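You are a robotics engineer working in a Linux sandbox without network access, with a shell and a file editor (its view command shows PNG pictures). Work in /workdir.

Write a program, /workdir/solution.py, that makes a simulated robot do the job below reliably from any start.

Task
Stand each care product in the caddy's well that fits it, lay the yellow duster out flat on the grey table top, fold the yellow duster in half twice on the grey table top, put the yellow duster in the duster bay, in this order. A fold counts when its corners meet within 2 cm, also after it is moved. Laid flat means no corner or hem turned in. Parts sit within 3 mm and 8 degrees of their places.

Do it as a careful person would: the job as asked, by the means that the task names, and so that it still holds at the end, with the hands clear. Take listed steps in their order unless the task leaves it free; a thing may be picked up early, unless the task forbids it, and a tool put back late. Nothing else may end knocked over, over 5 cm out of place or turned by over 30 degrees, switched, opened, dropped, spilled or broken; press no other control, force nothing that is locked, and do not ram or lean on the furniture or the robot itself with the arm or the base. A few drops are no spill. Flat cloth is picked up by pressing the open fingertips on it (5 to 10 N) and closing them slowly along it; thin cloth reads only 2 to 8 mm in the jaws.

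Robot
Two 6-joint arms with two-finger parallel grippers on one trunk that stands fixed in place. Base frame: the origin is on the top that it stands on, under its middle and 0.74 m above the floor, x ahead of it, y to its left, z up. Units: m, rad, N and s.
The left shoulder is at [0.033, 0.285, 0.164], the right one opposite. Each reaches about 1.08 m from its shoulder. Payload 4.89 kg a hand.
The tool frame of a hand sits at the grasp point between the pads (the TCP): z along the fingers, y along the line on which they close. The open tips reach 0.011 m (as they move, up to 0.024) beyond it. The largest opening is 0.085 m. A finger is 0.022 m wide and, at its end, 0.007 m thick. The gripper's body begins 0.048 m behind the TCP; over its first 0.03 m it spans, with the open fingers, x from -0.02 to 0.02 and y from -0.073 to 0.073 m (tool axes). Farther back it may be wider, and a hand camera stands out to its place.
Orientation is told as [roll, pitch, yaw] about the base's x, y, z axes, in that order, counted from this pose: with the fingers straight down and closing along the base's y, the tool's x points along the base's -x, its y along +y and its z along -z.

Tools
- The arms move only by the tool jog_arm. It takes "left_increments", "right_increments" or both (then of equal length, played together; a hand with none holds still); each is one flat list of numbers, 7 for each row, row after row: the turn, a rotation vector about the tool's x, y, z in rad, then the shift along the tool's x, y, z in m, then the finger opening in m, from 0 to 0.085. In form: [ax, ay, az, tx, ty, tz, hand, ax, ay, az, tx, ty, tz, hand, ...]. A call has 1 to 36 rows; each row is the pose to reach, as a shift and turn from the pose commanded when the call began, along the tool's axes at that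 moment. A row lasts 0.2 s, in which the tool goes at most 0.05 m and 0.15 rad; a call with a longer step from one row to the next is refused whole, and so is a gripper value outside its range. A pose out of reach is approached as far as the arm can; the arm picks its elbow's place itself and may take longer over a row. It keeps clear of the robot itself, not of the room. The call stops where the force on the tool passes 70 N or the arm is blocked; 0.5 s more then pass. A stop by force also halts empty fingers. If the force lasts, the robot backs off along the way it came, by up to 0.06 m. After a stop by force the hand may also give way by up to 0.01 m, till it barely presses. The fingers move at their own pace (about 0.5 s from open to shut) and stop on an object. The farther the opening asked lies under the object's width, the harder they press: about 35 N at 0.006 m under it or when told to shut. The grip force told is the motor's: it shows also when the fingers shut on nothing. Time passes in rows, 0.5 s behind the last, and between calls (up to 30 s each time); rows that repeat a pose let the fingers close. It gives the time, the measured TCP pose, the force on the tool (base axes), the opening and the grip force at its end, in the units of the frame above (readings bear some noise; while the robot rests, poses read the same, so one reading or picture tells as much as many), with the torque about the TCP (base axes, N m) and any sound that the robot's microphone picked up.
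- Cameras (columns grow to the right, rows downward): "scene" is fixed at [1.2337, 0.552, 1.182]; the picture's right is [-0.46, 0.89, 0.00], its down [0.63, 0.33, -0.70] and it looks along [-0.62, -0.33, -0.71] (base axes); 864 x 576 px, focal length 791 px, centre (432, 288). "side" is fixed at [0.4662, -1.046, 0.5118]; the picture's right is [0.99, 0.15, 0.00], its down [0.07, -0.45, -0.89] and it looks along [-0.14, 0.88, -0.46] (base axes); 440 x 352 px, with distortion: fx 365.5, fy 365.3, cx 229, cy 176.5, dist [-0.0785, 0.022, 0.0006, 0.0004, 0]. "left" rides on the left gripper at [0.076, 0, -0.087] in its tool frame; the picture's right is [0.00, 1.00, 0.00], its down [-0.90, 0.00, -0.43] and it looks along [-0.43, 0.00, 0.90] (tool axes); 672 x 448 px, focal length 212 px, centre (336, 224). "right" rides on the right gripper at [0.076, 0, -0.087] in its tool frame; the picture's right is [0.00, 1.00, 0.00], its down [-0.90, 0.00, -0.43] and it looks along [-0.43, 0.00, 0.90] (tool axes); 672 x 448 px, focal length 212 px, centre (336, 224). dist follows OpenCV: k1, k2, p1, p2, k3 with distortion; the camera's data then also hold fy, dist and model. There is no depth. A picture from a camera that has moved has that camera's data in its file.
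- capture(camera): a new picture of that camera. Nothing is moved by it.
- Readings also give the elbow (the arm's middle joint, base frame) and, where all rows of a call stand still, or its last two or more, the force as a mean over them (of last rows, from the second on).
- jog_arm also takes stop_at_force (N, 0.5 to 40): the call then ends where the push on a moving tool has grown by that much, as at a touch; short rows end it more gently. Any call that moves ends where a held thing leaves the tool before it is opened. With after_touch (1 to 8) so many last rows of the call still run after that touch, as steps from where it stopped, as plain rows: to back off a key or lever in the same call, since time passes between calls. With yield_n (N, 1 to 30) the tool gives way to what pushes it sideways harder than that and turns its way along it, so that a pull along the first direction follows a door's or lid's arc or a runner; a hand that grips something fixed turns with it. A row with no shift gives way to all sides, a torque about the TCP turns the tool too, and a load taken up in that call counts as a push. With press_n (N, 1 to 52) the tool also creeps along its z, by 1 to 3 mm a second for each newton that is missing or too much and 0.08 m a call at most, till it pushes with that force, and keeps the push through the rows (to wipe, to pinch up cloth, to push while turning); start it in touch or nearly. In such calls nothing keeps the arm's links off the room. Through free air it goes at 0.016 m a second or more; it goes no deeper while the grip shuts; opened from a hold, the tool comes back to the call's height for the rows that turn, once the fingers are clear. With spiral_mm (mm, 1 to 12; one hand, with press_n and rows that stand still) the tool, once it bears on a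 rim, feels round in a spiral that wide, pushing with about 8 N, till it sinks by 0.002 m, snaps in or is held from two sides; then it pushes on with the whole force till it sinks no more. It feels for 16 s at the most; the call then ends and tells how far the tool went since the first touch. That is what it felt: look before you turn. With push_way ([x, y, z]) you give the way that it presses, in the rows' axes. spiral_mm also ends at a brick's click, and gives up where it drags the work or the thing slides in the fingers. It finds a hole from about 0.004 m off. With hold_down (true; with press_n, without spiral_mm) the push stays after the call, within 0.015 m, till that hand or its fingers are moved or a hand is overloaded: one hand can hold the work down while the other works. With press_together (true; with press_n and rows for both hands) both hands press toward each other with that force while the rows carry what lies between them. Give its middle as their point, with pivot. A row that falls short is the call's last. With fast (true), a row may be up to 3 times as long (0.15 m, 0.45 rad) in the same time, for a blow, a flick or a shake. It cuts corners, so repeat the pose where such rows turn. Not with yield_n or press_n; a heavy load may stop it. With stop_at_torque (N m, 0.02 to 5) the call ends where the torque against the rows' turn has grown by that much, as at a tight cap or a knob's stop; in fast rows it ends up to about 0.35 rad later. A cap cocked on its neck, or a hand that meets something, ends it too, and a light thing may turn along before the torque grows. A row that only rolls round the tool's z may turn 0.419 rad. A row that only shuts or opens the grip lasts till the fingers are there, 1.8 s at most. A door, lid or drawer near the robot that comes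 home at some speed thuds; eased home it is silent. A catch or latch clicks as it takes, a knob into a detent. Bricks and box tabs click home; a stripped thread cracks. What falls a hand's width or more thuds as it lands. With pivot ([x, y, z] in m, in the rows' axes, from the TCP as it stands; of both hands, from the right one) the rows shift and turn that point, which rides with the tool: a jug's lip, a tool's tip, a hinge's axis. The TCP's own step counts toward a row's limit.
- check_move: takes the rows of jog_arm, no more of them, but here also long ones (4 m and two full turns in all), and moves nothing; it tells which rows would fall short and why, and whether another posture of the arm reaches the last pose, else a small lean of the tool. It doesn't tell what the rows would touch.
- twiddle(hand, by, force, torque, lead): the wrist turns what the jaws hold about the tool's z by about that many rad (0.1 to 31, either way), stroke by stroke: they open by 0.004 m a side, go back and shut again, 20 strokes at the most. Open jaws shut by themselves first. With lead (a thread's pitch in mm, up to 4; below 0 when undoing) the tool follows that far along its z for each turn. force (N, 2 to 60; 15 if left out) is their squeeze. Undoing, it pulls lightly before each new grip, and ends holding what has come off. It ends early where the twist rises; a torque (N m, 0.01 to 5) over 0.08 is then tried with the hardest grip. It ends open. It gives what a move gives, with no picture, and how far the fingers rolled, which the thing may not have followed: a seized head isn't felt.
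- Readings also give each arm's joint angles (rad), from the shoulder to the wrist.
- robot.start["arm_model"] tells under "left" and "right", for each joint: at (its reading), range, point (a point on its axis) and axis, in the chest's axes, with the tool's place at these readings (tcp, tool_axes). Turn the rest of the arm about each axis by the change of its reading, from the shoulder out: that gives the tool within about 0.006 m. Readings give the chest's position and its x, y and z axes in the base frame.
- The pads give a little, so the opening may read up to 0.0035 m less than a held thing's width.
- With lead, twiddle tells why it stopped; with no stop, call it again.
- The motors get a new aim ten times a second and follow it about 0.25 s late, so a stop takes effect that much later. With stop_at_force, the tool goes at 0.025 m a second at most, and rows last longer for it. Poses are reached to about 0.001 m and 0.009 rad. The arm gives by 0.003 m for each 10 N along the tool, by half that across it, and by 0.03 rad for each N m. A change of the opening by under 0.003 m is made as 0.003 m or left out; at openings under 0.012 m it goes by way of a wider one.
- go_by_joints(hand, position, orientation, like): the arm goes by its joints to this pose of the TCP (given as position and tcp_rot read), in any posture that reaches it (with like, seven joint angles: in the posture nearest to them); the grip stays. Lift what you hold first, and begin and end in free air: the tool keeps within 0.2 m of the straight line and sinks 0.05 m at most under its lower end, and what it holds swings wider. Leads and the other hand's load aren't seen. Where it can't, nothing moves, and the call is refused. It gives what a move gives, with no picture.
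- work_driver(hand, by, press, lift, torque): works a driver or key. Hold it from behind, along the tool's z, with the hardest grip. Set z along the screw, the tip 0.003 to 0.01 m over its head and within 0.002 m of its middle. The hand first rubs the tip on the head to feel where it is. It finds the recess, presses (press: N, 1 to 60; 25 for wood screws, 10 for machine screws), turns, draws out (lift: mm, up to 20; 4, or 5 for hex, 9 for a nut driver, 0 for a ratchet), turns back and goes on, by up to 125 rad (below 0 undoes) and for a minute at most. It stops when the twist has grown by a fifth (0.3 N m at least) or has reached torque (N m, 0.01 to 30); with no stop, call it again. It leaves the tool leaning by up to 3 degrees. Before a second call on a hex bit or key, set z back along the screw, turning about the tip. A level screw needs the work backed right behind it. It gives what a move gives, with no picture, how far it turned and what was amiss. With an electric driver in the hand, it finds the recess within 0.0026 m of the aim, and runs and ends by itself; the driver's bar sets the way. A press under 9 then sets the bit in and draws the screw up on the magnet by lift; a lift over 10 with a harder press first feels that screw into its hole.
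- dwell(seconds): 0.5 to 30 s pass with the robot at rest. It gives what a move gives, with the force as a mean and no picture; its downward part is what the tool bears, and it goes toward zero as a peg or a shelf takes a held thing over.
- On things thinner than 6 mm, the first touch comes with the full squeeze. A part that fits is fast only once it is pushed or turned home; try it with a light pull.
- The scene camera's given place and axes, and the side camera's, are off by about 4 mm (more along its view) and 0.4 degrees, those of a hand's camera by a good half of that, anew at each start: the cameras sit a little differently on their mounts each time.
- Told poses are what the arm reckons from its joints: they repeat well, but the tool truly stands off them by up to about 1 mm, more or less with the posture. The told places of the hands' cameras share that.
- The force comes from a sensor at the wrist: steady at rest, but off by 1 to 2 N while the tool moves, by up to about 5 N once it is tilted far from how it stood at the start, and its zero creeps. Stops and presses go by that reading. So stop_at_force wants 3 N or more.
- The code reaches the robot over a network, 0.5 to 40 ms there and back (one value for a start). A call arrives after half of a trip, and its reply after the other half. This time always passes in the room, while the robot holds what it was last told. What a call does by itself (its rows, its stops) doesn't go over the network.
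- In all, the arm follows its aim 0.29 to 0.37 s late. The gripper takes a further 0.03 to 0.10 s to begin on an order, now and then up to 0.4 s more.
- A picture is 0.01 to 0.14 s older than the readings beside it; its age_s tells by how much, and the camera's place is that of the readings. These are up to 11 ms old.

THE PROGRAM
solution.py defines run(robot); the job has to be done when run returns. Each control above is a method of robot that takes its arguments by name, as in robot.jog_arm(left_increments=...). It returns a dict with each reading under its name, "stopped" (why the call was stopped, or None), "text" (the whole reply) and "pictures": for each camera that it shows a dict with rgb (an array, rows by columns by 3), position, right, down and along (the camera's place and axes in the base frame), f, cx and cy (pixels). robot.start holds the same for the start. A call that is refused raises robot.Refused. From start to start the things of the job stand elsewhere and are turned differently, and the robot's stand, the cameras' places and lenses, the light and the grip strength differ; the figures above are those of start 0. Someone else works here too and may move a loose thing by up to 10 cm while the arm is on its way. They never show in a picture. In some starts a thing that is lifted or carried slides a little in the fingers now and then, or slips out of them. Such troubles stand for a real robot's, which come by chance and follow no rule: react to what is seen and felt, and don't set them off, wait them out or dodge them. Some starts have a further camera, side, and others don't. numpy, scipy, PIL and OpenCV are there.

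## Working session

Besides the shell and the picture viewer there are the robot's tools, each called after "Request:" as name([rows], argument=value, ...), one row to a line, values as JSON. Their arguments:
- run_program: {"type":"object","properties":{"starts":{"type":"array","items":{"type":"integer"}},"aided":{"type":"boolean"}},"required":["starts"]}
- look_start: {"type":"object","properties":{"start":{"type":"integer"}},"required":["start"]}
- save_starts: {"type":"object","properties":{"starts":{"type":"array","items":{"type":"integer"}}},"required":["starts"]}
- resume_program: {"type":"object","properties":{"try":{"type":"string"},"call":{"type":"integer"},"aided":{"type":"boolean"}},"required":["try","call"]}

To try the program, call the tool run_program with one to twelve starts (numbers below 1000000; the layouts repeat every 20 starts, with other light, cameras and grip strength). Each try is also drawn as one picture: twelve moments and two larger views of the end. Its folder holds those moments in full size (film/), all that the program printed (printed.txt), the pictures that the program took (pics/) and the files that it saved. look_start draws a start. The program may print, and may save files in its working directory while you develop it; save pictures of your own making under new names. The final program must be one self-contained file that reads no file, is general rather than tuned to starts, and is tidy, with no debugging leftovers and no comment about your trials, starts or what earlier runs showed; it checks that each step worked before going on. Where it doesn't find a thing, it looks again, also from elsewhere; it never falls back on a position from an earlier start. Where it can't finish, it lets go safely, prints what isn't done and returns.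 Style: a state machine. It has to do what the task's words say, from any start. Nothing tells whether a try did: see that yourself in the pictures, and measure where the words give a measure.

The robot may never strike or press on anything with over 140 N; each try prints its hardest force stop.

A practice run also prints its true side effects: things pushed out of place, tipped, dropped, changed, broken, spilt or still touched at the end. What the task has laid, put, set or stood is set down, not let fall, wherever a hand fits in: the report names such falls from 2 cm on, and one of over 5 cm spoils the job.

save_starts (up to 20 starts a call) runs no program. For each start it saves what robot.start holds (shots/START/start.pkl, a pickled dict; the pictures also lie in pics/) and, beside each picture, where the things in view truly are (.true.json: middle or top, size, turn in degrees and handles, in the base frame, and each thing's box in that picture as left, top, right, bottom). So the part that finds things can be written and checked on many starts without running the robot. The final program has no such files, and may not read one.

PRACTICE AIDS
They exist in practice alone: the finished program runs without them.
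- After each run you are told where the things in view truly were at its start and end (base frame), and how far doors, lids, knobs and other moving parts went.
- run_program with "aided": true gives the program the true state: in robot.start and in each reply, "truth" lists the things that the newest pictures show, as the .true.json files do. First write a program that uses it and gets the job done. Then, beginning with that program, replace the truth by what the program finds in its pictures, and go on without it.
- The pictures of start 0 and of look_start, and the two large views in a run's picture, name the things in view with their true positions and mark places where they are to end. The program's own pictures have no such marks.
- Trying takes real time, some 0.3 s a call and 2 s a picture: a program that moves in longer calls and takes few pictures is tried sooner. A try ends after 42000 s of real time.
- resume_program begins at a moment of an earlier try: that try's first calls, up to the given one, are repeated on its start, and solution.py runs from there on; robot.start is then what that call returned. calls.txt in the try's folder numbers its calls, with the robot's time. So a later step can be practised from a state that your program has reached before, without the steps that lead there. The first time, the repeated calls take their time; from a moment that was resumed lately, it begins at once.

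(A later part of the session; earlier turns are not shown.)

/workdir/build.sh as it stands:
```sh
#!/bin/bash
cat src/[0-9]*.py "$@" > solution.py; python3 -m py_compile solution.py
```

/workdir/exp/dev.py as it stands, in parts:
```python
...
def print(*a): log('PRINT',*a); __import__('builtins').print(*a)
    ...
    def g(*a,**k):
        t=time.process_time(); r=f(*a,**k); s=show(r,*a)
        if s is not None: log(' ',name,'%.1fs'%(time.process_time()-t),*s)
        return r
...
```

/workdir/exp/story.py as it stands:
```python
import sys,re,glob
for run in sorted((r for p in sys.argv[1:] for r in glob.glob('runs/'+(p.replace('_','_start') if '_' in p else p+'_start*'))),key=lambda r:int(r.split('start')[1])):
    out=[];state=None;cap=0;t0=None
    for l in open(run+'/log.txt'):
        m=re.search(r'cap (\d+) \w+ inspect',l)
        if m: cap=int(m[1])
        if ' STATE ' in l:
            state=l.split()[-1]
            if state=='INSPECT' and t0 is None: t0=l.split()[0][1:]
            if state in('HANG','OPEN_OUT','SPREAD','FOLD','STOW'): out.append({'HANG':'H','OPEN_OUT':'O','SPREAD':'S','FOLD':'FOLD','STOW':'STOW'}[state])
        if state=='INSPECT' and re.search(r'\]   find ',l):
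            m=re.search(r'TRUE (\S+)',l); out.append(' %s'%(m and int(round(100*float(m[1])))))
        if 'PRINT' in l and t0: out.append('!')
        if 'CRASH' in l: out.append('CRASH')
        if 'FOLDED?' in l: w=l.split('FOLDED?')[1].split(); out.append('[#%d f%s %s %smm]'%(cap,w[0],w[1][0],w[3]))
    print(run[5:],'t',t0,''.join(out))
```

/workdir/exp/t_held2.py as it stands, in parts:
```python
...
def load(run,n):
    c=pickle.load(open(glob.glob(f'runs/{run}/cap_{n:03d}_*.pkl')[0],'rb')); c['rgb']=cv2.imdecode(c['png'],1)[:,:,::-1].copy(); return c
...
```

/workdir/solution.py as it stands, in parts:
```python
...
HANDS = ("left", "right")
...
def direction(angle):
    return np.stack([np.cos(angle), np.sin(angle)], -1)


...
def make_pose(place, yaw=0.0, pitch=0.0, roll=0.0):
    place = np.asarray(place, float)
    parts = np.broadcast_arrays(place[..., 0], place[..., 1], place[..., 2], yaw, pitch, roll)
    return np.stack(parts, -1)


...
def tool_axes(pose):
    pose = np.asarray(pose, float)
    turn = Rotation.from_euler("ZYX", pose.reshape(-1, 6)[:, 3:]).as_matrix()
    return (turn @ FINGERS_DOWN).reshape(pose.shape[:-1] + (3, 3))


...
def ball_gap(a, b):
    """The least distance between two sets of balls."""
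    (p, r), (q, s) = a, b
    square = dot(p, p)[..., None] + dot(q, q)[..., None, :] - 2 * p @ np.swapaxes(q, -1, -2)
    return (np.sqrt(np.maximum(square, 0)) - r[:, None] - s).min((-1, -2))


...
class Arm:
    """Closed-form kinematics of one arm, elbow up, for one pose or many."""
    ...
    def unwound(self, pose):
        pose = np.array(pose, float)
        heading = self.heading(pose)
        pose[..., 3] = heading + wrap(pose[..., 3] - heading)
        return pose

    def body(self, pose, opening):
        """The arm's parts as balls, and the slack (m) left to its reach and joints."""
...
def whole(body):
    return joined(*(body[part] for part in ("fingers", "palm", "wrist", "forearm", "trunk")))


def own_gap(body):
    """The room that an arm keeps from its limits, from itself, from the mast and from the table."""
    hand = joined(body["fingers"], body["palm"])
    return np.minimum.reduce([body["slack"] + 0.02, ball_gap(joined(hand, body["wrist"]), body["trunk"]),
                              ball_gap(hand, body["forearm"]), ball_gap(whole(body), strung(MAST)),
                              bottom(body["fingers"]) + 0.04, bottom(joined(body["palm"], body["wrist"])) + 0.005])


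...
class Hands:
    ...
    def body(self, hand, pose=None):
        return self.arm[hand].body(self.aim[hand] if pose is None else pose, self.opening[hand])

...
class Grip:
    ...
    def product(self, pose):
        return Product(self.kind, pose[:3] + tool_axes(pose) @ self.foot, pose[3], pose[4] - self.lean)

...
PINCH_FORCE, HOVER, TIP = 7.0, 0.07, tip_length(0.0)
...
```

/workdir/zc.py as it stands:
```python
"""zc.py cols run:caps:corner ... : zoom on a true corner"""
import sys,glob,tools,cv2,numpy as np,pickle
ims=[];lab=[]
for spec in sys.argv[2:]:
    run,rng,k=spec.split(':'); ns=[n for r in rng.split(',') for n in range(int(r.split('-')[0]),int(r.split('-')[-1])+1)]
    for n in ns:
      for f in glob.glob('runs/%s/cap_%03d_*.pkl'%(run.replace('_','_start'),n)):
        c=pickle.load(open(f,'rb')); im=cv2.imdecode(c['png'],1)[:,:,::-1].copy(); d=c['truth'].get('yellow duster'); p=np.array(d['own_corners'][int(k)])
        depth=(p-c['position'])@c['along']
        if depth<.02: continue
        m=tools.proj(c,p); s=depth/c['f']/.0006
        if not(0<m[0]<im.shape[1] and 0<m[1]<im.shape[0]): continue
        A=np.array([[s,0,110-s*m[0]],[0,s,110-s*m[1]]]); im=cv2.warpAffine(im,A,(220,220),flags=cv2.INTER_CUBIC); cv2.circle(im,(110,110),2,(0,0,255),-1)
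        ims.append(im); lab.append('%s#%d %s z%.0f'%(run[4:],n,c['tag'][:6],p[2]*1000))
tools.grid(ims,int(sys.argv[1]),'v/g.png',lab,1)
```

```bash
cd /workdir && for k in 0 1 2 3 4 5 6 7 8 9 10 11; do d=runs/016_start$k; [ -d $d ] && echo $k $(grep -m1 'STATE INSPECT' $d/log.txt | cut -d' ' -f1); done; ls runs | tail -30; ls runs/024_start4; cat exp/zc.py; grep RESULT runs/02[2-6]_start4/log.txt
```

```text
2 [230.6
3 [212.9
4 [203.2
6 [215.7
7 [209.9
8 [218.2
9 [205.8
10 [317.7
11 [270.5
008_start9
009_start1
010_start1
011_start1
012_start1
013_start1
014_start1
015_start1
016_start10
016_start11
016_start13
016_start14
016_start16
016_start2
016_start3
016_start4
016_start6
016_start7
016_start8
016_start9
017_start4
018_start4
019_start4
020_start4
021_start4
022_start4
023_start4
024_start4
025_start4
026_start4
calls.txt
cap_001_inspect.pkl
cap_002_fold.pkl
cap_003_fold_pinched.pkl
cap_004_fold_hanging.pkl
cap_005_fold_laid.pkl
cap_006_fold_laid.pkl
cap_007_inspect.pkl
film
film.png
log.txt
pics
printed.txt
solution.py
runs/023_start4/log.txt:[457.8 c7] RESULT pinched w [5.6, 4.8] gap 292 [[0, -22, 0], [2, 20, 0], [3, 17, -1], [1, -24, -1]]
runs/023_start4/log.txt:[473.5 c17] RESULT folded gap 18 [[3, -4, 1], [4, -6, 2], [-3, 1, 6], [-5, 10, 1]]
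runs/023_start4/log.txt:[482.8 c22] RESULT pinched w [7.7] gap 18 [[-4, -4, 0], [-5, -4, 0], [-4, -3, 0], [-4, -4, 0]]
runs/023_start4/log.txt:[493.2 c30] RESULT stowed gap 10 [[0, -2, 9], [1, -3, 11], [3, 1, 13], [-3, 5, 7]]
runs/024_start4/log.txt:[457.2 c7] RESULT pinched w [4.4, 6.5] gap 293 [[13, -20, 0], [4, 21, 0], [5, 18, -1], [14, -21, -1]]
runs/024_start4/log.txt:[477.1 c17] RESULT folded gap 14 [[0, -2, 4], [4, -4, 4], [0, -1, 7], [-3, 8, 1]]
runs/025_start4/log.txt:[458.4 c7] RESULT pinched w [8.3, 7.7] gap 291 [[12, -18, 0], [-2, 24, 0], [-2, 22, 0], [12, -22, -1]]
runs/025_start4/log.txt:[475.4 c17] RESULT folded gap 60 [[33, -19, 2], [-18, 4, 1], [-21, 6, 2], [7, 10, 1]]
runs/026_start4/log.txt:[424.9 c7] RESULT pinched w [2.4, 2.4] gap 440 [[-20, 4, 1], [-19, 1, 0], [20, -2, 0], [17, -1, 0]]
runs/026_start4/log.txt:[436.8 c16] RESULT fold1 gap 331 [[0, 165, 1], [1, -162, 1], [1, -166, 3], [-1, 162, 3]]
runs/026_start4/log.txt:[453.2 c21] RESULT pinched w [8.0, 5.3] gap 295 [[3, -21, 0], [3, 15, 0], [4, 15, -1], [3, -27, 0]]
runs/026_start4/log.txt:[459.2 c24] RESULT folded gap 85 [[-11, 20, 1], [-7, -7, 5], [21, -47, 1], [-2, 35, 4]]cat: exp/zc.py: No such file or directory
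```

```bash
cd /workdir && python3 exp/story.py 016 | cut -c1-900 | head -60
```

```text
016_start2 t 230.6  28H 54O 53S 93S! 89S 90S 91S 94S 90S! 82S 89S 97H! 20H! 25S! 25S! 25S! 25H 37O 40S 49S 95S 90S! 88S! 75H 45O 50S 96S 97S 99S 100FOLD 53[#108 f1 T 18mm]FOLD 26[#113 f2 T 38mm]!H 45O 44S 45S 56H 34O 34S 45S 49H 38O 52S 89S 89S 93S!
016_start3 t 212.9  30H 32O 45S 79S 97FOLD 52[#60 f1 T 12mm]FOLD 32[#65 f2 F 173mm]!H 43O 51S 52S 69S 98S 99FOLD 51[#82 f1 T 10mm]FOLD 27[#87 f2 T 18mm]STOW 26[#91 f2 T 13mm]!
016_start4 t 203.2  28H 32O 46S 96S 91S 94S 89S 98S 96S 98S 94S 98H 33O 36S 57S 79S 85S 98S 95S 100FOLD 50[#90 f1 T 11mm]FOLD 27[#95 f2 T 22mm]STOW 26[#99 f2 T 21mm]!
016_start6 t 215.7  33H 55O! 60S 92S! 92H 50O! 46S 50S 76S 90S 99S 97S 98S 95S 87S 80H 43O 54S 76S 90S 100S! 100H! 18H 41O 40S 67S 73S 73S 74H 45O! 47S 79S! 93S 89S! 94S 98FOLD 51[#126 f1 T 7mm]FOLD 26[#131 f2 T 14mm]STOW 26[#135 f2 T 15mm]!
016_start7 t 209.9  30H 38O 51S 74S 97S 94S 96S 100S 96S 100S 100FOLD 50[#71 f1 T 7mm]FOLD 33[#76 f2 F 129mm]!H 48O 37S 52S 52H 48O 32S 35S 62S 94S 93S 90S 96S 91S 93S 96H 38O 51S 62S 94S 98S 88S 96S 95S 99FOLD 50[#130 f1 T 12mm]FOLD 30[#135 f2 F 110mm]!H 30S 61S 86S 96S 92S 96S!
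016_start8 t 218.2  32H 45O 46S 81S 97S 96S 99S 100FOLD 50[#68 f1 T 9mm]FOLD 27[#73 f2 F 38mm]!H 23S! 23S! 23S! 23H 24S 34S 50S 96S! 84H 37O! 35H 33O 39S 77S 95S 91S 92S 95S 92S 99FOLD 51[#115 f1 T 12mm]FOLD 34[#120 f2 F 187mm]!H 30O 53S 81S 96S 96S 98S! 53H 48O 50S 85S 87S 92S! 76H!
016_start9 t 205.8  28H 40O 61S 96S 96S 95S 97S 97S 96S 94S 97S 96H 42O 48S 97S 93S 98S 98S 98S 93S 99FOLD 51[#92 f1 T 16mm]FOLD 27[#97 f2 T 21mm]STOW 27[#101 f2 T 27mm]STOW! 27[#102 f2 T 27mm]STOW! 27[#103 f2 T 27mm]STOW! 27[#104 f2 T 27mm]STOW! 27[#105 f2 T 27mm]STOW! 27[#106 f2 T 27mm]STOW! 27[#107 f2 T 27mm]STOW! 27[#108 f2 T 27mm]STOW! 27[#109 f2 T 27mm]STOW! 27[#110 f2 T 27mm]STOW! 27[#111 f2 T 27mm]STOW! 27[#112 f2 T 27mm]STOW! 27[#113 f2 T 27mm]STOW! 27[#114 f2 T 27mm]STOW! 27[#115 f2 T 27mm]STOW! 27[#116 f2 T 27mm]STOW! 27[#117 f2 T 27mm]STOW! 27[#118 f2 T 27mm]STOW! 27[#119 f2 T 27mm]STOW! 27[#120 f2 T 27mm]STOW! 27[#121 f2 T 27mm]STOW!!
016_start10 t 317.7  30H 64O 60S 90S 88S 97S 97S 100FOLD 52[#88 f1 T 6mm]FOLD 27[#93 f2 T 20mm]STOW 27[#97 f2 T 14mm]!
016_start11 t 270.5  32H 47O! 49S! 52H 50O 50S! 93S! 85S! 93S! 83H 67O 59S! 73S! 64S 89S 85S! 94S 97S! 83S 95S 98H 70O 61S! 87S! 76S 92S 97S! 84S! 89S 95S 92S 98H 32O 35S 79S 96S 89S 98S 99S 91S! 83H 42O 42S 93S 99FOLD!
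016_start13 t 270.9  30H 30O 44S 90S 95S 96S 95S 98FOLD 51[#75 f1 T 19mm]FOLD 26[#80 f2 T 32mm]!H 29S! 29S! 29S! 29H 40O 41S 57S 89S 97S 91S 100S 99S 98S 98S 97H 42O 63S 97S 99S 94S 99S! 86H 50O! 48S 73S 84S! 77H 42O 42S 86S 91S 93S 94S 89S 93S!
016_start14 t 205.4  27H 36O 65S 84S 99FOLD 50[#60 f1 T 7mm]FOLD 27[#65 f2 T 27mm]STOW 28[#69 f2 T 40mm]!H 25S! 25S! 25S! 25H 24H 25H 35O 34S 94S! 86S 93S 93S 92S 94S 82S 93S 89H! 46O 41S 75S 98S 92S 93S 88S 95S 94S 95S! 85H 60O! 61S 86S! 86S 96S 89S 94S 93S!
016_start16 t 273.1  32H 54O 59S 95S 100S 86S 96S 89S 98S 92S 100FOLD 52[#83 f1 T 7mm]FOLD 28[#88 f2 F 27mm]STOW 27[#92 f2 F 26mm]!
```

```bash
cd /workdir && ls . exp; cat zc.py; cat zf.py; python3 - <<'E'
import pickle,cv2,numpy as np
ims=[]
for r in ('024','023'):
    c=pickle.load(open(f'runs/{r}_start4/cap_007_inspect.pkl','rb')); ims.append(cv2.imdecode(c['png'],1))
cv2.imwrite('v/g.png',cv2.resize(np.hstack([i[60:380,170:500] for i in ims]),None,fx=2,fy=2,interpolation=cv2.INTER_CUBIC))
E
```

```text
.:
__pycache__
build.sh
caps.py
close.py
corners.py
exp
lint.py
looks.py
old
pics
runs
seq.py
shots
show.py
solution.py
src
start0
tools.py
v
vt.py
zc.py
zf.py

exp:
TRUST_TRUTH
base0.py
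c1.py
c2.py
cdev.py
dev.py
e1.py
e2.py
e3.py
ed.py
f1.py
f2.py
foldlog.py
m1.py
m2.py
mk_states.py
mock.py
mounts.pkl
queue.txt
res.py
states_008.pkl
story.py
stow2.py
t_cadgeo.py
t_cal.py
t_cloth.py
t_col.py
t_f2.py
t_find.py
t_fitpairs.py
t_flat.py
t_gap.py
t_held.py
t_held2.py
t_held3.py
t_heldlog.py
t_hue.py
t_lying.py
t_pairs.py
t_plan.py
t_policy.py
t_prof.py
t_review.py
t_short.py
t_slides.py
t_two.py
t_ways.py
v8.py
x1.py
x2.py
x3.py
x4.py
xlib.py
"""zc.py cols run:caps:corner ... : zoom on a true corner"""
import sys,glob,tools,cv2,numpy as np,pickle
ims=[];lab=[]
for spec in sys.argv[2:]:
    run,rng,k=spec.split(':'); ns=[n for r in rng.split(',') for n in range(int(r.split('-')[0]),int(r.split('-')[-1])+1)]
    for n in ns:
      for f in glob.glob('runs/%s/cap_%03d_*.pkl'%(run.replace('_','_start'),n)):
        c=pickle.load(open(f,'rb')); im=cv2.imdecode(c['png'],1)[:,:,::-1].copy(); d=c['truth'].get('yellow duster'); p=np.array(d['own_corners'][int(k)])
        depth=(p-c['position'])@c['along']
        if depth<.02: continue
        m=tools.proj(c,p); s=depth/c['f']/.0006
        if not(0<m[0]<im.shape[1] and 0<m[1]<im.shape[0]): continue
        A=np.array([[s,0,110-s*m[0]],[0,s,110-s*m[1]]]); im=cv2.warpAffine(im,A,(220,220),flags=cv2.INTER_CUBIC); cv2.circle(im,(110,110),2,(0,0,255),-1)
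        ims.append(im); lab.append('%s#%d %s z%.0f'%(run[4:],n,c['tag'][:6],p[2]*1000))
tools.grid(ims,int(sys.argv[1]),'v/g.png',lab,1)
"""zf.py cols run:caps : zoom on the fingertips"""
import sys,glob,tools,cv2,numpy as np,pickle
ims=[];lab=[]
for spec in sys.argv[2:]:
    run,rng=spec.split(':'); ns=[n for r in rng.split(',') for n in range(int(r.split('-')[0]),int(r.split('-')[-1])+1)]
    for n in ns:
      for f in glob.glob('runs/%s/cap_%03d_*.pkl'%(run.replace('_','_start'),n)):
        c=pickle.load(open(f,'rb')); im=cv2.imdecode(c['png'],1)[:,:,::-1].copy()
        if c['cam'] in('scene','side'):
            p=np.mean([q[:3] for q in c['poses'].values() if q[2]<.39],0)-[0,0,.05]; m=tools.proj(c,p); s=2.2
        else: m=np.array([336,235]); s=2.4
        A=np.array([[s,0,160-s*m[0]],[0,s,200-s*m[1]]]); im=cv2.warpAffine(im,A,(320,400),flags=cv2.INTER_CUBIC)
        ims.append((255*(im/255.)**.8).astype('u1')); lab.append('%s#%d %s w%.1f'%(run,n,c['tag'][-8:],1000*c['widths'].get(c['cam'],0)))
tools.grid(ims,int(sys.argv[1]),'v/g.png',lab,1)
```

View /workdir/v/g.png

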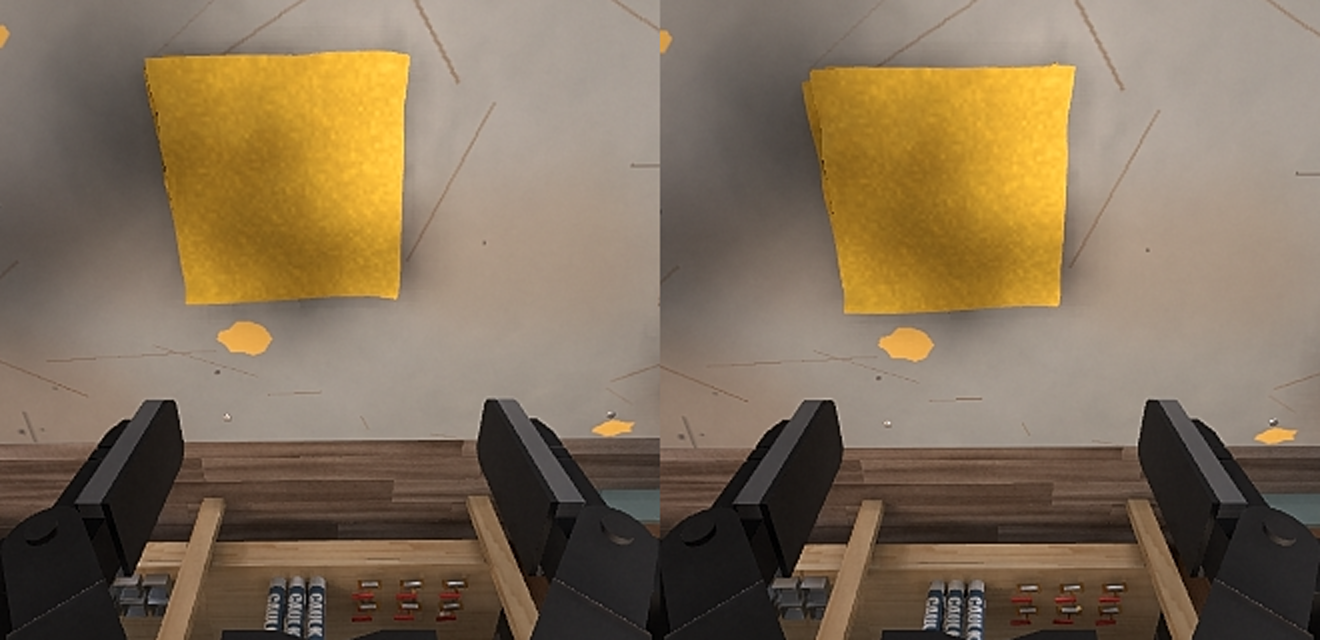

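```bash
cd /workdir && python3 - <<'E'
import pickle,glob,numpy as np
np.set_printoptions(linewidth=200,suppress=True)
for r in ('023','024','025','026','018'):
    print(r)
    for f in sorted(glob.glob(f'runs/{r}_start4/cap_*.pkl')):
        c=pickle.load(open(f,'rb')); d=c['truth'].get('yellow duster')
        if not d: continue
        k=np.array(d['own_corners'])
        print(' ',f.split('/')[-1][4:-4].ljust(20),(k*1000).round().astype(int).tolist(),{h:round(1000*w,1) for h,w in c['widths'].items()})
print(d)
E
grep -v ' cap ' runs/024_start4/log.txt | cut -c1-330
```

```text
023
  001_inspect          [[284, 166, 1], [284, -162, 1], [284, -165, 3], [283, 163, 4]] {'left': 85.2, 'right': 85.2}
  002_fold             [[284, 166, 1], [284, -162, 1], [284, -165, 3], [283, 163, 4]] {'left': 50.3, 'right': 50.3}
  003_fold_pinched     [[284, 144, 1], [286, -142, 1], [287, -148, 2], [284, 139, 3]] {'left': 5.6, 'right': 4.8}
  004_fold_hanging     [[295, -174, 19], [299, -195, 19], [290, -198, 28], [291, -172, 28]] {'left': 5.3, 'right': 4.1}
  005_fold_laid        [[299, -100, 1], [300, -101, 2], [293, -94, 5], [291, -85, 1]] {'left': 5.3, 'right': 4.8}
  006_fold_laid        [[299, -100, 1], [300, -101, 2], [293, -94, 5], [291, -85, 1]] {'left': 5.3, 'right': 4.8}
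  007_inspect          [[299, -99, 1], [300, -101, 2], [293, -94, 6], [291, -85, 1]] {'left': 85.2, 'right': 85.2}
  008_stow             [[299, -99, 1], [300, -101, 2], [293, -94, 6], [291, -85, 1]] {'left': 41.7, 'right': 85.2}
  009_stow_pinched     [[295, -103, 1], [295, -105, 2], [289, -97, 6], [287, -89, 1]] {'left': 7.7, 'right': 85.2}
  010_stow_hanging     [[285, -15, 2], [286, -18, 3], [281, -10, 6], [279, -1, 1]] {'left': 3.6, 'right': 85.2}
  011_stow_laid        [[357, 345, 10], [358, 345, 11], [361, 349, 14], [354, 352, 7]] {'left': 4.4, 'right': 85.2}
  012_inspect          [[357, 345, 9], [358, 344, 11], [360, 348, 13], [354, 352, 7]] {'left': 85.2, 'right': 85.2}
024
  001_inspect          [[284, 166, 1], [284, -162, 1], [284, -165, 3], [283, 163, 4]] {'left': 85.2, 'right': 85.2}
  002_fold             [[284, 166, 1], [284, -162, 1], [284, -165, 3], [283, 163, 4]] {'left': 50.3, 'right': 50.3}
  003_fold_pinched     [[297, 146, 1], [288, -141, 1], [289, -147, 2], [297, 142, 3]] {'left': 4.4, 'right': 6.5}
  004_fold_hanging     [[292, -179, 21], [299, -201, 23], [292, -203, 29], [293, -176, 28]] {'left': 3.6, 'right': 5.3}
  005_fold_laid        [[291, -94, 3], [294, -96, 4], [290, -93, 6], [288, -84, 1]] {'left': 3.6, 'right': 6.0}
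  006_fold_laid        [[291, -94, 3], [294, -96, 4], [290, -93, 6], [288, -84, 1]] {'left': 3.6, 'right': 6.0}
  007_inspect          [[291, -95, 4], [295, -97, 4], [291, -94, 7], [288, -85, 1]] {'left': 85.2, 'right': 84.8}
025
  001_inspect          [[284, 166, 1], [284, -162, 1], [284, -165, 3], [283, 163, 4]] {'left': 85.2, 'right': 85.2}
  002_fold             [[284, 166, 1], [284, -162, 1], [284, -165, 3], [283, 163, 4]] {'left': 50.3, 'right': 50.3}
  003_fold_pinched     [[296, 148, 1], [282, -138, 1], [282, -143, 3], [295, 141, 3]] {'left': 8.3, 'right': 7.7}
  004_fold_hanging     [[332, -168, 8], [290, -196, 32], [293, -198, 34], [308, -168, 32]] {'left': 2.4, 'right': 2.7}
  005_fold_laid        [[336, -106, 2], [284, -83, 1], [282, -81, 2], [309, -77, 1]] {'left': 2.4, 'right': 2.7}
  006_fold_laid        [[336, -106, 2], [284, -83, 1], [282, -81, 2], [309, -77, 1]] {'left': 2.4, 'right': 2.7}
  007_inspect          [[335, -107, 2], [284, -84, 1], [281, -82, 2], [309, -78, 1]] {'left': 84.8, 'right': 85.2}
026
  001_inspect          [[495, 155, 1], [479, -171, 4], [154, -160, 1], [169, 167, 1]] {'left': 85.2, 'right': 85.2}
  002_fold             [[495, 155, 1], [479, -171, 4], [154, -160, 1], [169, 167, 1]] {'left': 50.3, 'right': 50.0}
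  003_fold_pinched     [[475, 159, 2], [460, -170, 4], [174, -162, 1], [186, 166, 1]] {'left': 2.4, 'right': 2.4}
  004_fold_hanging     [[192, 167, 28], [185, -160, 29], [178, -164, 29], [186, 162, 27]] {'left': 2.4, 'right': 2.4}
  005_fold_laid        [[284, 166, 1], [285, -161, 1], [285, -165, 3], [283, 163, 4]] {'left': 2.4, 'right': 2.4}
  006_fold_laid        [[284, 166, 1], [285, -161, 1], [285, -165, 3], [283, 163, 4]] {'left': 2.4, 'right': 2.4}
  007_inspect          [[284, 166, 1], [285, -161, 1], [285, -165, 3], [283, 163, 3]] {'left': 85.2, 'right': 85.2}
  008_fold             [[284, 166, 1], [285, -161, 1], [285, -165, 3], [283, 163, 3]] {'left': 50.3, 'right': 50.3}
  009_fold_pinched     [[287, 145, 1], [288, -146, 1], [289, -150, 2], [286, 136, 3]] {'left': 8.0, 'right': 5.3}
  010_inspect          [[240, -90, 1], [244, -117, 5], [272, -157, 1], [249, -75, 4]] {'left': 85.2, 'right': 85.2}
018
  001_inspect          [[495, 155, 1], [479, -171, 4], [154, -160, 1], [169, 167, 1]] {'left': 85.2, 'right': 85.2}
  002_fold             [[495, 155, 1], [479, -171, 4], [154, -160, 1], [169, 167, 1]] {'left': 50.3, 'right': 50.0}
  003_fold_hanging     [[189, 167, 28], [177, -160, 31], [171, -165, 30], [183, 162, 28]] {'left': 2.4, 'right': 2.7}
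  004_fold_laid        [[284, 166, 1], [284, -162, 1], [284, -165, 3], [282, 163, 4]] {'left': 2.4, 'right': 2.4}
  005_fold_laid        [[284, 166, 1], [284, -162, 1], [284, -165, 3], [283, 163, 4]] {'left': 2.4, 'right': 2.4}
  006_inspect          [[284, 166, 1], [284, -162, 1], [284, -165, 3], [283, 163, 4]] {'left': 85.2, 'right': 85.2}
  007_probe_before     [[284, 166, 1], [284, -162, 1], [284, -165, 3], [283, 163, 4]] {'left': 85.2, 'right': 50.3}
  008_probe_pinched    [[280, 159, 1], [278, -151, 1], [270, -143, 2], [271, 141, 3]] {'left': 85.2, 'right': 2.4}
  009_probe_undone     [[282, 163, 1], [283, -161, 1], [277, -155, 3], [273, 145, 4]] {'left': 85.2, 'right': 50.3}
  010_probe_before     [[282, 163, 1], [283, -161, 1], [277, -155, 3], [273, 145, 4]] {'left': 85.2, 'right': 50.3}
  011_probe_pinched    [[271, 149, 1], [269, -142, 1], [264, -136, 2], [263, 133, 3]] {'left': 85.2, 'right': 2.7}
  012_probe_undone     [[276, 163, 1], [273, -150, 1], [269, -147, 2], [269, 150, 4]] {'left': 85.2, 'right': 49.6}
  013_probe_before     [[276, 163, 1], [273, -150, 1], [269, -147, 2], [269, 150, 4]] {'left': 85.2, 'right': 49.6}
  014_probe_pinched    [[267, 150, 1], [262, -126, 1], [258, -123, 2], [262, 137, 2]] {'left': 85.2, 'right': 4.4}
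  015_probe_undone     [[271, 160, 1], [271, -148, 1], [269, -147, 2], [266, 146, 4]] {'left': 85.2, 'right': 50.0}
  016_probe_before     [[271, 160, 1], [271, -148, 1], [269, -147, 2], [266, 146, 4]] {'left': 85.2, 'right': 50.0}
  017_probe_pinched    [[266, 152, 1], [261, -128, 1], [260, -129, 2], [260, 138, 3]] {'left': 85.2, 'right': 11.6}
  018_probe_undone     [[269, 157, 1], [271, -148, 1], [270, -149, 2], [264, 144, 4]] {'left': 85.2, 'right': 50.0}
  019_probe_before     [[269, 157, 1], [271, -148, 1], [270, -149, 2], [264, 144, 4]] {'left': 85.2, 'right': 50.0}
  020_probe_pinched    [[264, 149, 1], [261, -121, 1], [260, -124, 3], [253, 112, 2]] {'left': 85.2, 'right': 7.1}
  021_probe_undone     [[272, 167, 1], [271, -146, 1], [271, -149, 3], [257, 133, 2]] {'left': 85.2, 'right': 50.3}
  022_probe_before     [[272, 167, 1], [271, -146, 1], [271, -149, 3], [257, 133, 2]] {'left': 85.2, 'right': 50.3}
  023_probe_pinched    [[264, 153, 1], [261, -126, 1], [260, -129, 3], [252, 120, 1]] {'left': 85.2, 'right': 4.4}
  024_probe_undone     [[277, 172, 1], [271, -145, 1], [272, -149, 3], [261, 140, 2]] {'left': 85.2, 'right': 50.0}
  025_probe_before     [[277, 172, 1], [271, -145, 1], [272, -149, 3], [261, 140, 2]] {'left': 85.2, 'right': 50.0}
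  026_probe_pinched    [[266, 155, 1], [259, -121, 1], [259, -125, 2], [251, 117, 1]] {'left': 85.2, 'right': 4.8}
{'name': 'yellow duster', 'centre': [0.346, 0.005, 0.004], 'corners': [[0.417, -0.155, 0.001], [0.412, 0.165, 0.006], [0.266, 0.155, 0.001], [0.259, -0.125, 0.002]], 'top_z': 0.033, 'own_corners': [[0.266, 0.155, 0.001], [0.259, -0.121, 0.001], [0.259, -0.125, 0.002], [0.251, 0.117, 0.001]], 'lies_open': 0.47}
[0.0 c0] VARIANT force=24
[442.4 c0] RESTORED [0.2802, 0.4287, 0.0] 0.002 [[-0.099, -0.499], [0.601, 0.701]] {'left': array([-0.00213954,  0.00041861,  0.0003075 ,  0.00170024,  0.00038455,
       -0.00516504]), 'right': array([-0.00060992, -0.00045757, -0.00153412,  0.00057245,  0.00019976,
       -0.00030067])}
[442.4 c0] STATE INSPECT
[443.4 c1]   jog 1   l [0.5002, 0.5004, 0.4, 0.005, -0.001, -0.002] w 0.0852 F [-0.7, -0.5, 0.2] r [0.3822, -0.0005, 0.3085, -0.003, 0.002, 0.0] w 0.0852 F [1.5, -0.4, 0.3]
[443.4 c2]   find 0.4s area 0.536 cut 0.00 sides [332.0, 165.0, 331.0, 162.0] dent 3 corners [[[0.287, -0.168], 90], [[0.45, -0.164], 92], [[0.447, 0.167], 87], [[0.283, 0.165], 89]] TRUE 0.5 0.007 [[0.284, 0.166, 0.001], [0.284, -0.162, 0.001], [0.284, -0.165, 0.003], [0.283, 0.163, 0.004]] pairs [4.0, 4.0, 325.0, 328.0, 328.0,
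[443.4 c2]   lies_flat 0.0s False
[443.4 c2] STATE FOLD
[443.4 c2]   best_plan 0.2s [[left, [0.4231, -0.0001], [0.0087, -1.0], 0.45, [0.4337, -0.0, 0.0267, 0.0087, 0.45, -0.0], [0.4424, 0.0688, 0.0309, -0.0, 0.45, -0.6]], [right, [0.3099, -0.0011], [0.0087, -1.0], -0.45, [0.2993, -0.0012, 0.0267, 0.0087, -0.45, -0.0], [0.3096, 0.0688, 0.0309, -0.0, -0.45, -0.6]]]
[447.7 c3]   jog 14   l [0.4345, 0.0003, 0.0958, 0.01, 0.447, 0.007] w 0.0503 F [-0.7, 0.4, 0.0] r [0.2996, -0.0015, 0.0966, 0.005, -0.452, 0.0] w 0.0503 F [1.2, -0.7, -1.0]
[447.7 c4]   changed 0.0s 0.0118
[449.1 c5]   jog 2   l [0.434, 0.0007, 0.0257, 0.016, 0.452, 0.003] w 0.0503 F [-0.3, 0.4, 1.2] r [0.3016, -0.002, 0.0267, 0.005, -0.45, 0.0] w 0.0503 F [0.7, -1.0, -1.2]
[457.2 c6]   jog 11 {'press_n': 24}  l [0.4327, -0.0016, 0.0281, 0.011, 0.447, -0.009] w 0.0044 F [0.2, -3.5, 26.5] r [0.3065, -0.0001, 0.0275, 0.002, -0.459, 0.005] w 0.0065 F [-1.6, -6.2, 27.9]
[457.2 c7] RESULT pinched w [4.4, 6.5] gap 293 [[13, -20, 0], [4, 21, 0], [5, 18, -1], [14, -21, -1]]
[459.9 c8]   jog 10   l [0.4427, -0.1828, 0.1976, 0.0, 0.452, 0.002] w 0.0036 F [-6.6, 0.1, -1.0] r [0.3052, -0.186, 0.1982, 0.005, -0.454, 0.0] w 0.0053 F [7.5, 1.3, -1.0]
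[459.9 c8]   draw_taut 0.0s [[0.0, 0.0, 0.0], [0.0, 0.0, 0.0]]
[463.1 c10]   jog 12   l [0.4408, 0.0711, 0.0268, 0.005, 0.452, -0.593] w 0.0036 F [-3.0, 2.6, -0.3] r [0.3074, 0.067, 0.0288, 0.004, -0.456, -0.602] w 0.006 F [5.9, -0.3, 0.1]
[469.6 c13]   jog 4   l [0.4425, 0.0709, 0.0281, 0.002, 0.448, -0.601] w 0.0207 F [-0.4, 3.6, 1.3] r [0.3062, 0.0671, 0.0278, 0.004, -0.45, -0.599] w 0.0207 F [2.9, 0.1, 1.2]
[470.9 c14]   jog 3   l [0.4709, 0.1157, 0.0862, 0.004, 0.45, -0.598] w 0.0204 F [0.3, 3.4, -2.3] r [0.2769, 0.1115, 0.0857, 0.005, -0.448, -0.601] w 0.0204 F [1.7, -0.2, -1.6]
[470.9 c14] STATE INSPECT
[474.0 c15]   jog 6   r [0.4052, 0.0196, 0.2299, 0.002, -0.002, 0.0] w 0.0848 F [1.9, -0.1, -0.5]
[477.1 c16]   jog 12   l [0.4985, 0.5017, 0.3972, 0.003, 0.002, 0.0] w 0.0852 F [0.1, 0.3, -0.5]
[477.1 c17]   find 1.6s area 0.277 cut 0.00 sides [167.0, 169.0, 169.0, 163.0] dent 3 corners [[[0.291, -0.1], 87], [[0.459, -0.094], 92], [[0.454, 0.075], 87], [[0.288, 0.07], 89]] TRUE 0.26 0.021 [[0.291, -0.095, 0.004], [0.295, -0.097, 0.004], [0.291, -0.094, 0.007], [0.288, -0.085, 0.001]] pairs [3.0, 4.0, 6.0, 11.0, 11.0, 1
[477.1 c17]   lies_flat 0.0s False
[477.1 c17] RESULT folded gap 14 [[0, -2, 4], [4, -4, 4], [0, -1, 7], [-3, 8, 1]]
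```

```bash
cd /workdir && cat exp/t_f2.py | head -40; cat exp/mock.py | head -60
```

```text
from vt import *
M=pickle.load(open('exp/mounts.pkl','rb'))
places=spread_out(np.arange(.02,.62,.005),np.arange(-.70,.15,.005)); ims=[];lab=[]
for s,ki in ((3,2),(12,2),(7,2),(2,6)):
    r='/workdir/runs/004_start%d'%s; k=KINDS[ki]
    C=[c for c in tools.caps(r,'survey') if c['cam']=='right']; P=[pic(c,M[r,c['cam']]) for c in C]
    T=true_product(C[-1],k); F=sightings(P,k,places,False); print(T.origin,product_likeness(P,T),busy(P,T.point(k.height)[None]),[(round(a,2),b.origin) for a,b in F])
    for p in P:
        im=cv2.resize(p.c['rgb'],None,fx=1.6,fy=1.6)
        for j,(a,b) in enumerate(F+[(0,T)]): cv2.circle(im,tuple((p.project(b.middle)*1.6).astype(int)),14,(0,255,0) if b is T else (0,0,255),1); cv2.putText(im,'%.2f'%a,tuple((p.project(b.middle)*1.6+12).astype(int)),0,.4,(0,0,255))
        ims.append(im[:440,150:900])
tools.grid(ims,3,'v/g.png',None,.85)
import os,sys,glob,pickle,numpy as np,tools,cv2
os.makedirs('/tmp/mock_start4',exist_ok=True); os.chdir('/tmp/mock_start4'); os.system('rm -f *')
exec(compile(open('/workdir/solution.py').read(),'solution.py','exec'),globals())
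class Robot:
    class Refused(Exception): pass
    def __init__(s,k):
        s.start=pickle.load(open(f'/workdir/shots/{k}/start.pkl','rb')); s.r={q:v for q,v in s.start.items() if q!='pictures'}; s.pic=None
    def jog_arm(s,**a):
        for h in HANDS:
            if h+'_increments' not in a: continue
            R=np.reshape(a[h+'_increments'],(-1,7)); assert 1<=len(R)<=36
            Q=np.vstack([np.zeros(7),R]); rot=Rotation.from_rotvec(Q[:,:3])
            assert norm(np.diff(Q[:,3:6],axis=0)).max()<=.05 and (rot[:-1].inv()*rot[1:]).magnitude().max()<=.15,(h,R)
            r,p,y=s.r[h+'_tcp_rot']; A=tool_axes(make_pose((0,0,0),y,p,r)); s.r[h+'_position']=s.r[h+'_position']+A@R[-1,3:6]
            s.r[h+'_tcp_rot']=Rotation.from_matrix(A@rot[-1].as_matrix()@FINGERS_DOWN).as_euler('ZYX')[::-1]; s.r[h+'_width']=max(R[-1,6],.002)
        s.r['time']+=.5+.2*len(R); return dict(s.r,stopped=None)
    def capture(s,camera): return dict(s.r,stopped=None,pictures={camera:s.pic})
time.sleep=lambda t:None
rb=Robot(4); JOB=Job(rb); sc=JOB.scene; du=JOB.duster
cs=tools.caps('/workdir/runs/007_start4','look'); t=cs[0]['truth']['oak caddy']
sc.caddy=Caddy(at_height(np.array(t['centre'][:2])-(.105,0),0.),0.); top=sc.caddy.origin[:2]-(.03,.33); sc.table=np.array([top-TABLE_SIZE/2,top+TABLE_SIZE/2]); sc.seated=list(KINDS)
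Job.step=lambda j,st:(log('STATE',st.name),_step(j,st))[1]
def rect(m,size):
    return Outline((np.abs(MAP-m)<np.array(size)/2).all(-1),np.zeros(MAP_SHAPE,bool))
for c in cs:
    rb.pic=c; TRUTH.update(c['truth']); st=JOB.step(State.INSPECT); print(st,JOB.step(st))
DusterSteps.changed=lambda *a:0
for k in range(6):
    du.outline=rect((.38,0),(.32,.32)); print(JOB.step(State.SPREAD))
du.outline=rect((.38,0),(.32,.32)); print(JOB.step(State.FOLD),du.crease,du.expected)
du.outline=rect((.38,0),(.16,.32)); print(JOB.step(State.FOLD),du.crease,du.expected)
du.outline=rect((.38,0),(.16,.16)); print(JOB.step(State.STOW),du.crease,du.expected,du.in_bay(rect(du.expected,(.16,.16))))
JOB.finish()
```

```bash
cd /workdir && ./build.sh && cat > exp/t_lean.py <<'E'
import pickle,numpy as np
exec(compile(open('/workdir/solution.py').read(),'solution.py','exec'),globals())
st=pickle.load(open('/workdir/shots/4/start.pkl','rb')); arm={h:Arm(st,h) for h in HANDS}
def test(mid,axis,lean,yaws,bow=0,z=0.0,sep=.113):
    out={}
    for h,sg,yaw in zip(HANDS,(1,-1),yaws):
        p=np.array(mid)+sg*sep/2*np.array(axis); 
        s=np.sign(round(direction(yaw)@(sg*np.array(axis)),3))
        pose=make_pose([*p,z+.005],yaw,s*lean,bow*s*sg); pose[:3]-=TIP*tool_axes(pose)[:,2]; pose=arm[h].unwound(pose)
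        b=arm[h].body(pose,.05); out[h]=(own_gap(b),whole(b))
    return min(out['left'][0],out['right'][0]),ball_gap(out['left'][1],out['right'][1])
for mid in ((.37,0),(.37,-.1),(.45,0),(.30,0)):
  for name,axis,ys in (('x left far',(1,0),(0,math.pi)),('x left near',(-1,0),(0,math.pi)),('y',(0,1),(math.pi/2,-math.pi/2))):
    for yaws in itertools.product(ys,repeat=2):
        r=[test(mid,axis,l,yaws) for l in (0,.1,.2,.3,.45)]
        print(mid,name,np.round(yaws,1),'own',[round(a*1000) for a,b in r],'arms',[round(b*1000) for a,b in r])
E
python3 exp/t_lean.py
```

```text
(0.37, 0) x left far [0 0] own [47, 47, 46, 45, 44] arms [-27, -26, -3, 22, 61]
(0.37, 0) x left far [0.  3.1] own [47, 47, 46, 45, 44] arms [-37, -28, -37, -10, 32]
(0.37, 0) x left far [3.1 0. ] own [47, 47, 46, 45, 44] arms [-25, 1, 25, 50, 87]
(0.37, 0) x left far [3.1 3.1] own [47, 47, 46, 45, 44] arms [-27, -26, -3, 22, 61]
(0.37, 0) x left near [0 0] own [47, 47, 46, 45, 44] arms [-27, -26, -3, 22, 61]
(0.37, 0) x left near [0.  3.1] own [47, 47, 46, 45, 44] arms [-25, 1, 25, 50, 87]
(0.37, 0) x left near [3.1 0. ] own [47, 47, 46, 45, 44] arms [-37, -28, -37, -10, 32]
(0.37, 0) x left near [3.1 3.1] own [47, 47, 46, 45, 44] arms [-27, -26, -3, 22, 61]
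(0.37, 0) y [1.6 1.6] own [47, 47, 46, 45, 44] arms [-27, -26, -3, 22, 61]
(0.37, 0) y [ 1.6 -1.6] own [47, 47, 46, 45, 44] arms [-37, -28, -37, -10, 32]
(0.37, 0) y [-1.6  1.6] own [47, 47, 46, 45, 44] arms [-23, 1, 25, 50, 87]
(0.37, 0) y [-1.6 -1.6] own [47, 47, 46, 45, 44] arms [-27, -26, -3, 22, 61]
(0.37, -0.1) x left far [0 0] own [47, 47, 46, 45, 44] arms [-27, -26, -3, 22, 61]
(0.37, -0.1) x left far [0.  3.1] own [47, 47, 46, 45, 44] arms [-37, -28, -37, -10, 32]
(0.37, -0.1) x left far [3.1 0. ] own [47, 47, 46, 45, 44] arms [-23, 1, 25, 50, 87]
(0.37, -0.1) x left far [3.1 3.1] own [47, 47, 46, 45, 44] arms [-27, -26, -3, 22, 61]
(0.37, -0.1) x left near [0 0] own [47, 47, 46, 45, 44] arms [-42, -26, -3, 22, 61]
(0.37, -0.1) x left near [0.  3.1] own [47, 47, 46, 45, 44] arms [-42, -15, 25, 50, 87]
(0.37, -0.1) x left near [3.1 0. ] own [47, 47, 46, 45, 44] arms [-42, -28, -37, -10, 32]
(0.37, -0.1) x left near [3.1 3.1] own [47, 47, 46, 45, 44] arms [-42, -26, -3, 22, 61]
(0.37, -0.1) y [1.6 1.6] own [47, 47, 46, 45, 44] arms [-27, -26, -3, 22, 61]
(0.37, -0.1) y [ 1.6 -1.6] own [47, 47, 46, 45, 44] arms [-37, -28, -37, -10, 32]
(0.37, -0.1) y [-1.6  1.6] own [47, 47, 46, 45, 44] arms [-23, 1, 25, 50, 87]
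(0.37, -0.1) y [-1.6 -1.6] own [47, 47, 46, 45, 44] arms [-27, -26, -3, 22, 61]
(0.45, 0) x left far [0 0] own [47, 47, 46, 45, 44] arms [-32, -26, -3, 22, 61]
(0.45, 0) x left far [0.  3.1] own [47, 47, 46, 45, 44] arms [-37, -28, -37, -10, 32]
(0.45, 0) x left far [3.1 0. ] own [47, 47, 46, 45, 44] arms [-32, -4, 25, 50, 87]
(0.45, 0) x left far [3.1 3.1] own [47, 47, 46, 45, 44] arms [-32, -26, -3, 22, 61]
(0.45, 0) x left near [0 0] own [47, 47, 46, 45, 44] arms [-32, -26, -3, 22, 61]
(0.45, 0) x left near [0.  3.1] own [47, 47, 46, 45, 44] arms [-32, -4, 25, 50, 87]
(0.45, 0) x left near [3.1 0. ] own [47, 47, 46, 45, 44] arms [-37, -28, -37, -10, 32]
(0.45, 0) x left near [3.1 3.1] own [47, 47, 46, 45, 44] arms [-32, -26, -3, 22, 61]
(0.45, 0) y [1.6 1.6] own [47, 47, 46, 45, 44] arms [-27, -26, -3, 22, 61]
(0.45, 0) y [ 1.6 -1.6] own [47, 47, 46, 45, 44] arms [-37, -28, -37, -10, 32]
(0.45, 0) y [-1.6  1.6] own [47, 47, 46, 45, 44] arms [-23, 1, 25, 50, 87]
(0.45, 0) y [-1.6 -1.6] own [47, 47, 46, 45, 44] arms [-27, -26, -3, 22, 61]
(0.3, 0) x left far [0 0] own [47, 47, 46, 45, 44] arms [-27, -26, -3, 22, 61]
(0.3, 0) x left far [0.  3.1] own [47, 47, 46, 45, 44] arms [-37, -28, -37, -10, 32]
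(0.3, 0) x left far [3.1 0. ] own [47, 47, 46, 45, 44] arms [-23, 1, 25, 50, 87]
(0.3, 0) x left far [3.1 3.1] own [47, 47, 46, 45, 44] arms [-27, -26, -3, 22, 61]
(0.3, 0) x left near [0 0] own [47, 47, 46, 45, 44] arms [-27, -26, -3, 22, 61]
(0.3, 0) x left near [0.  3.1] own [47, 47, 46, 45, 44] arms [-23, 1, 25, 50, 87]
(0.3, 0) x left near [3.1 0. ] own [47, 47, 46, 45, 44] arms [-37, -28, -37, -10, 32]
(0.3, 0) x left near [3.1 3.1] own [47, 47, 46, 45, 44] arms [-27, -26, -3, 22, 61]
(0.3, 0) y [1.6 1.6] own [47, 47, 46, 45, 44] arms [-27, -26, -3, 22, 61]
(0.3, 0) y [ 1.6 -1.6] own [47, 47, 46, 45, 44] arms [-37, -28, -37, -10, 32]
(0.3, 0) y [-1.6  1.6] own [47, 47, 46, 45, 44] arms [-23, 1, 25, 50, 87]
(0.3, 0) y [-1.6 -1.6] own [47, 47, 46, 45, 44] arms [-27, -26, -3, 22, 61]
```

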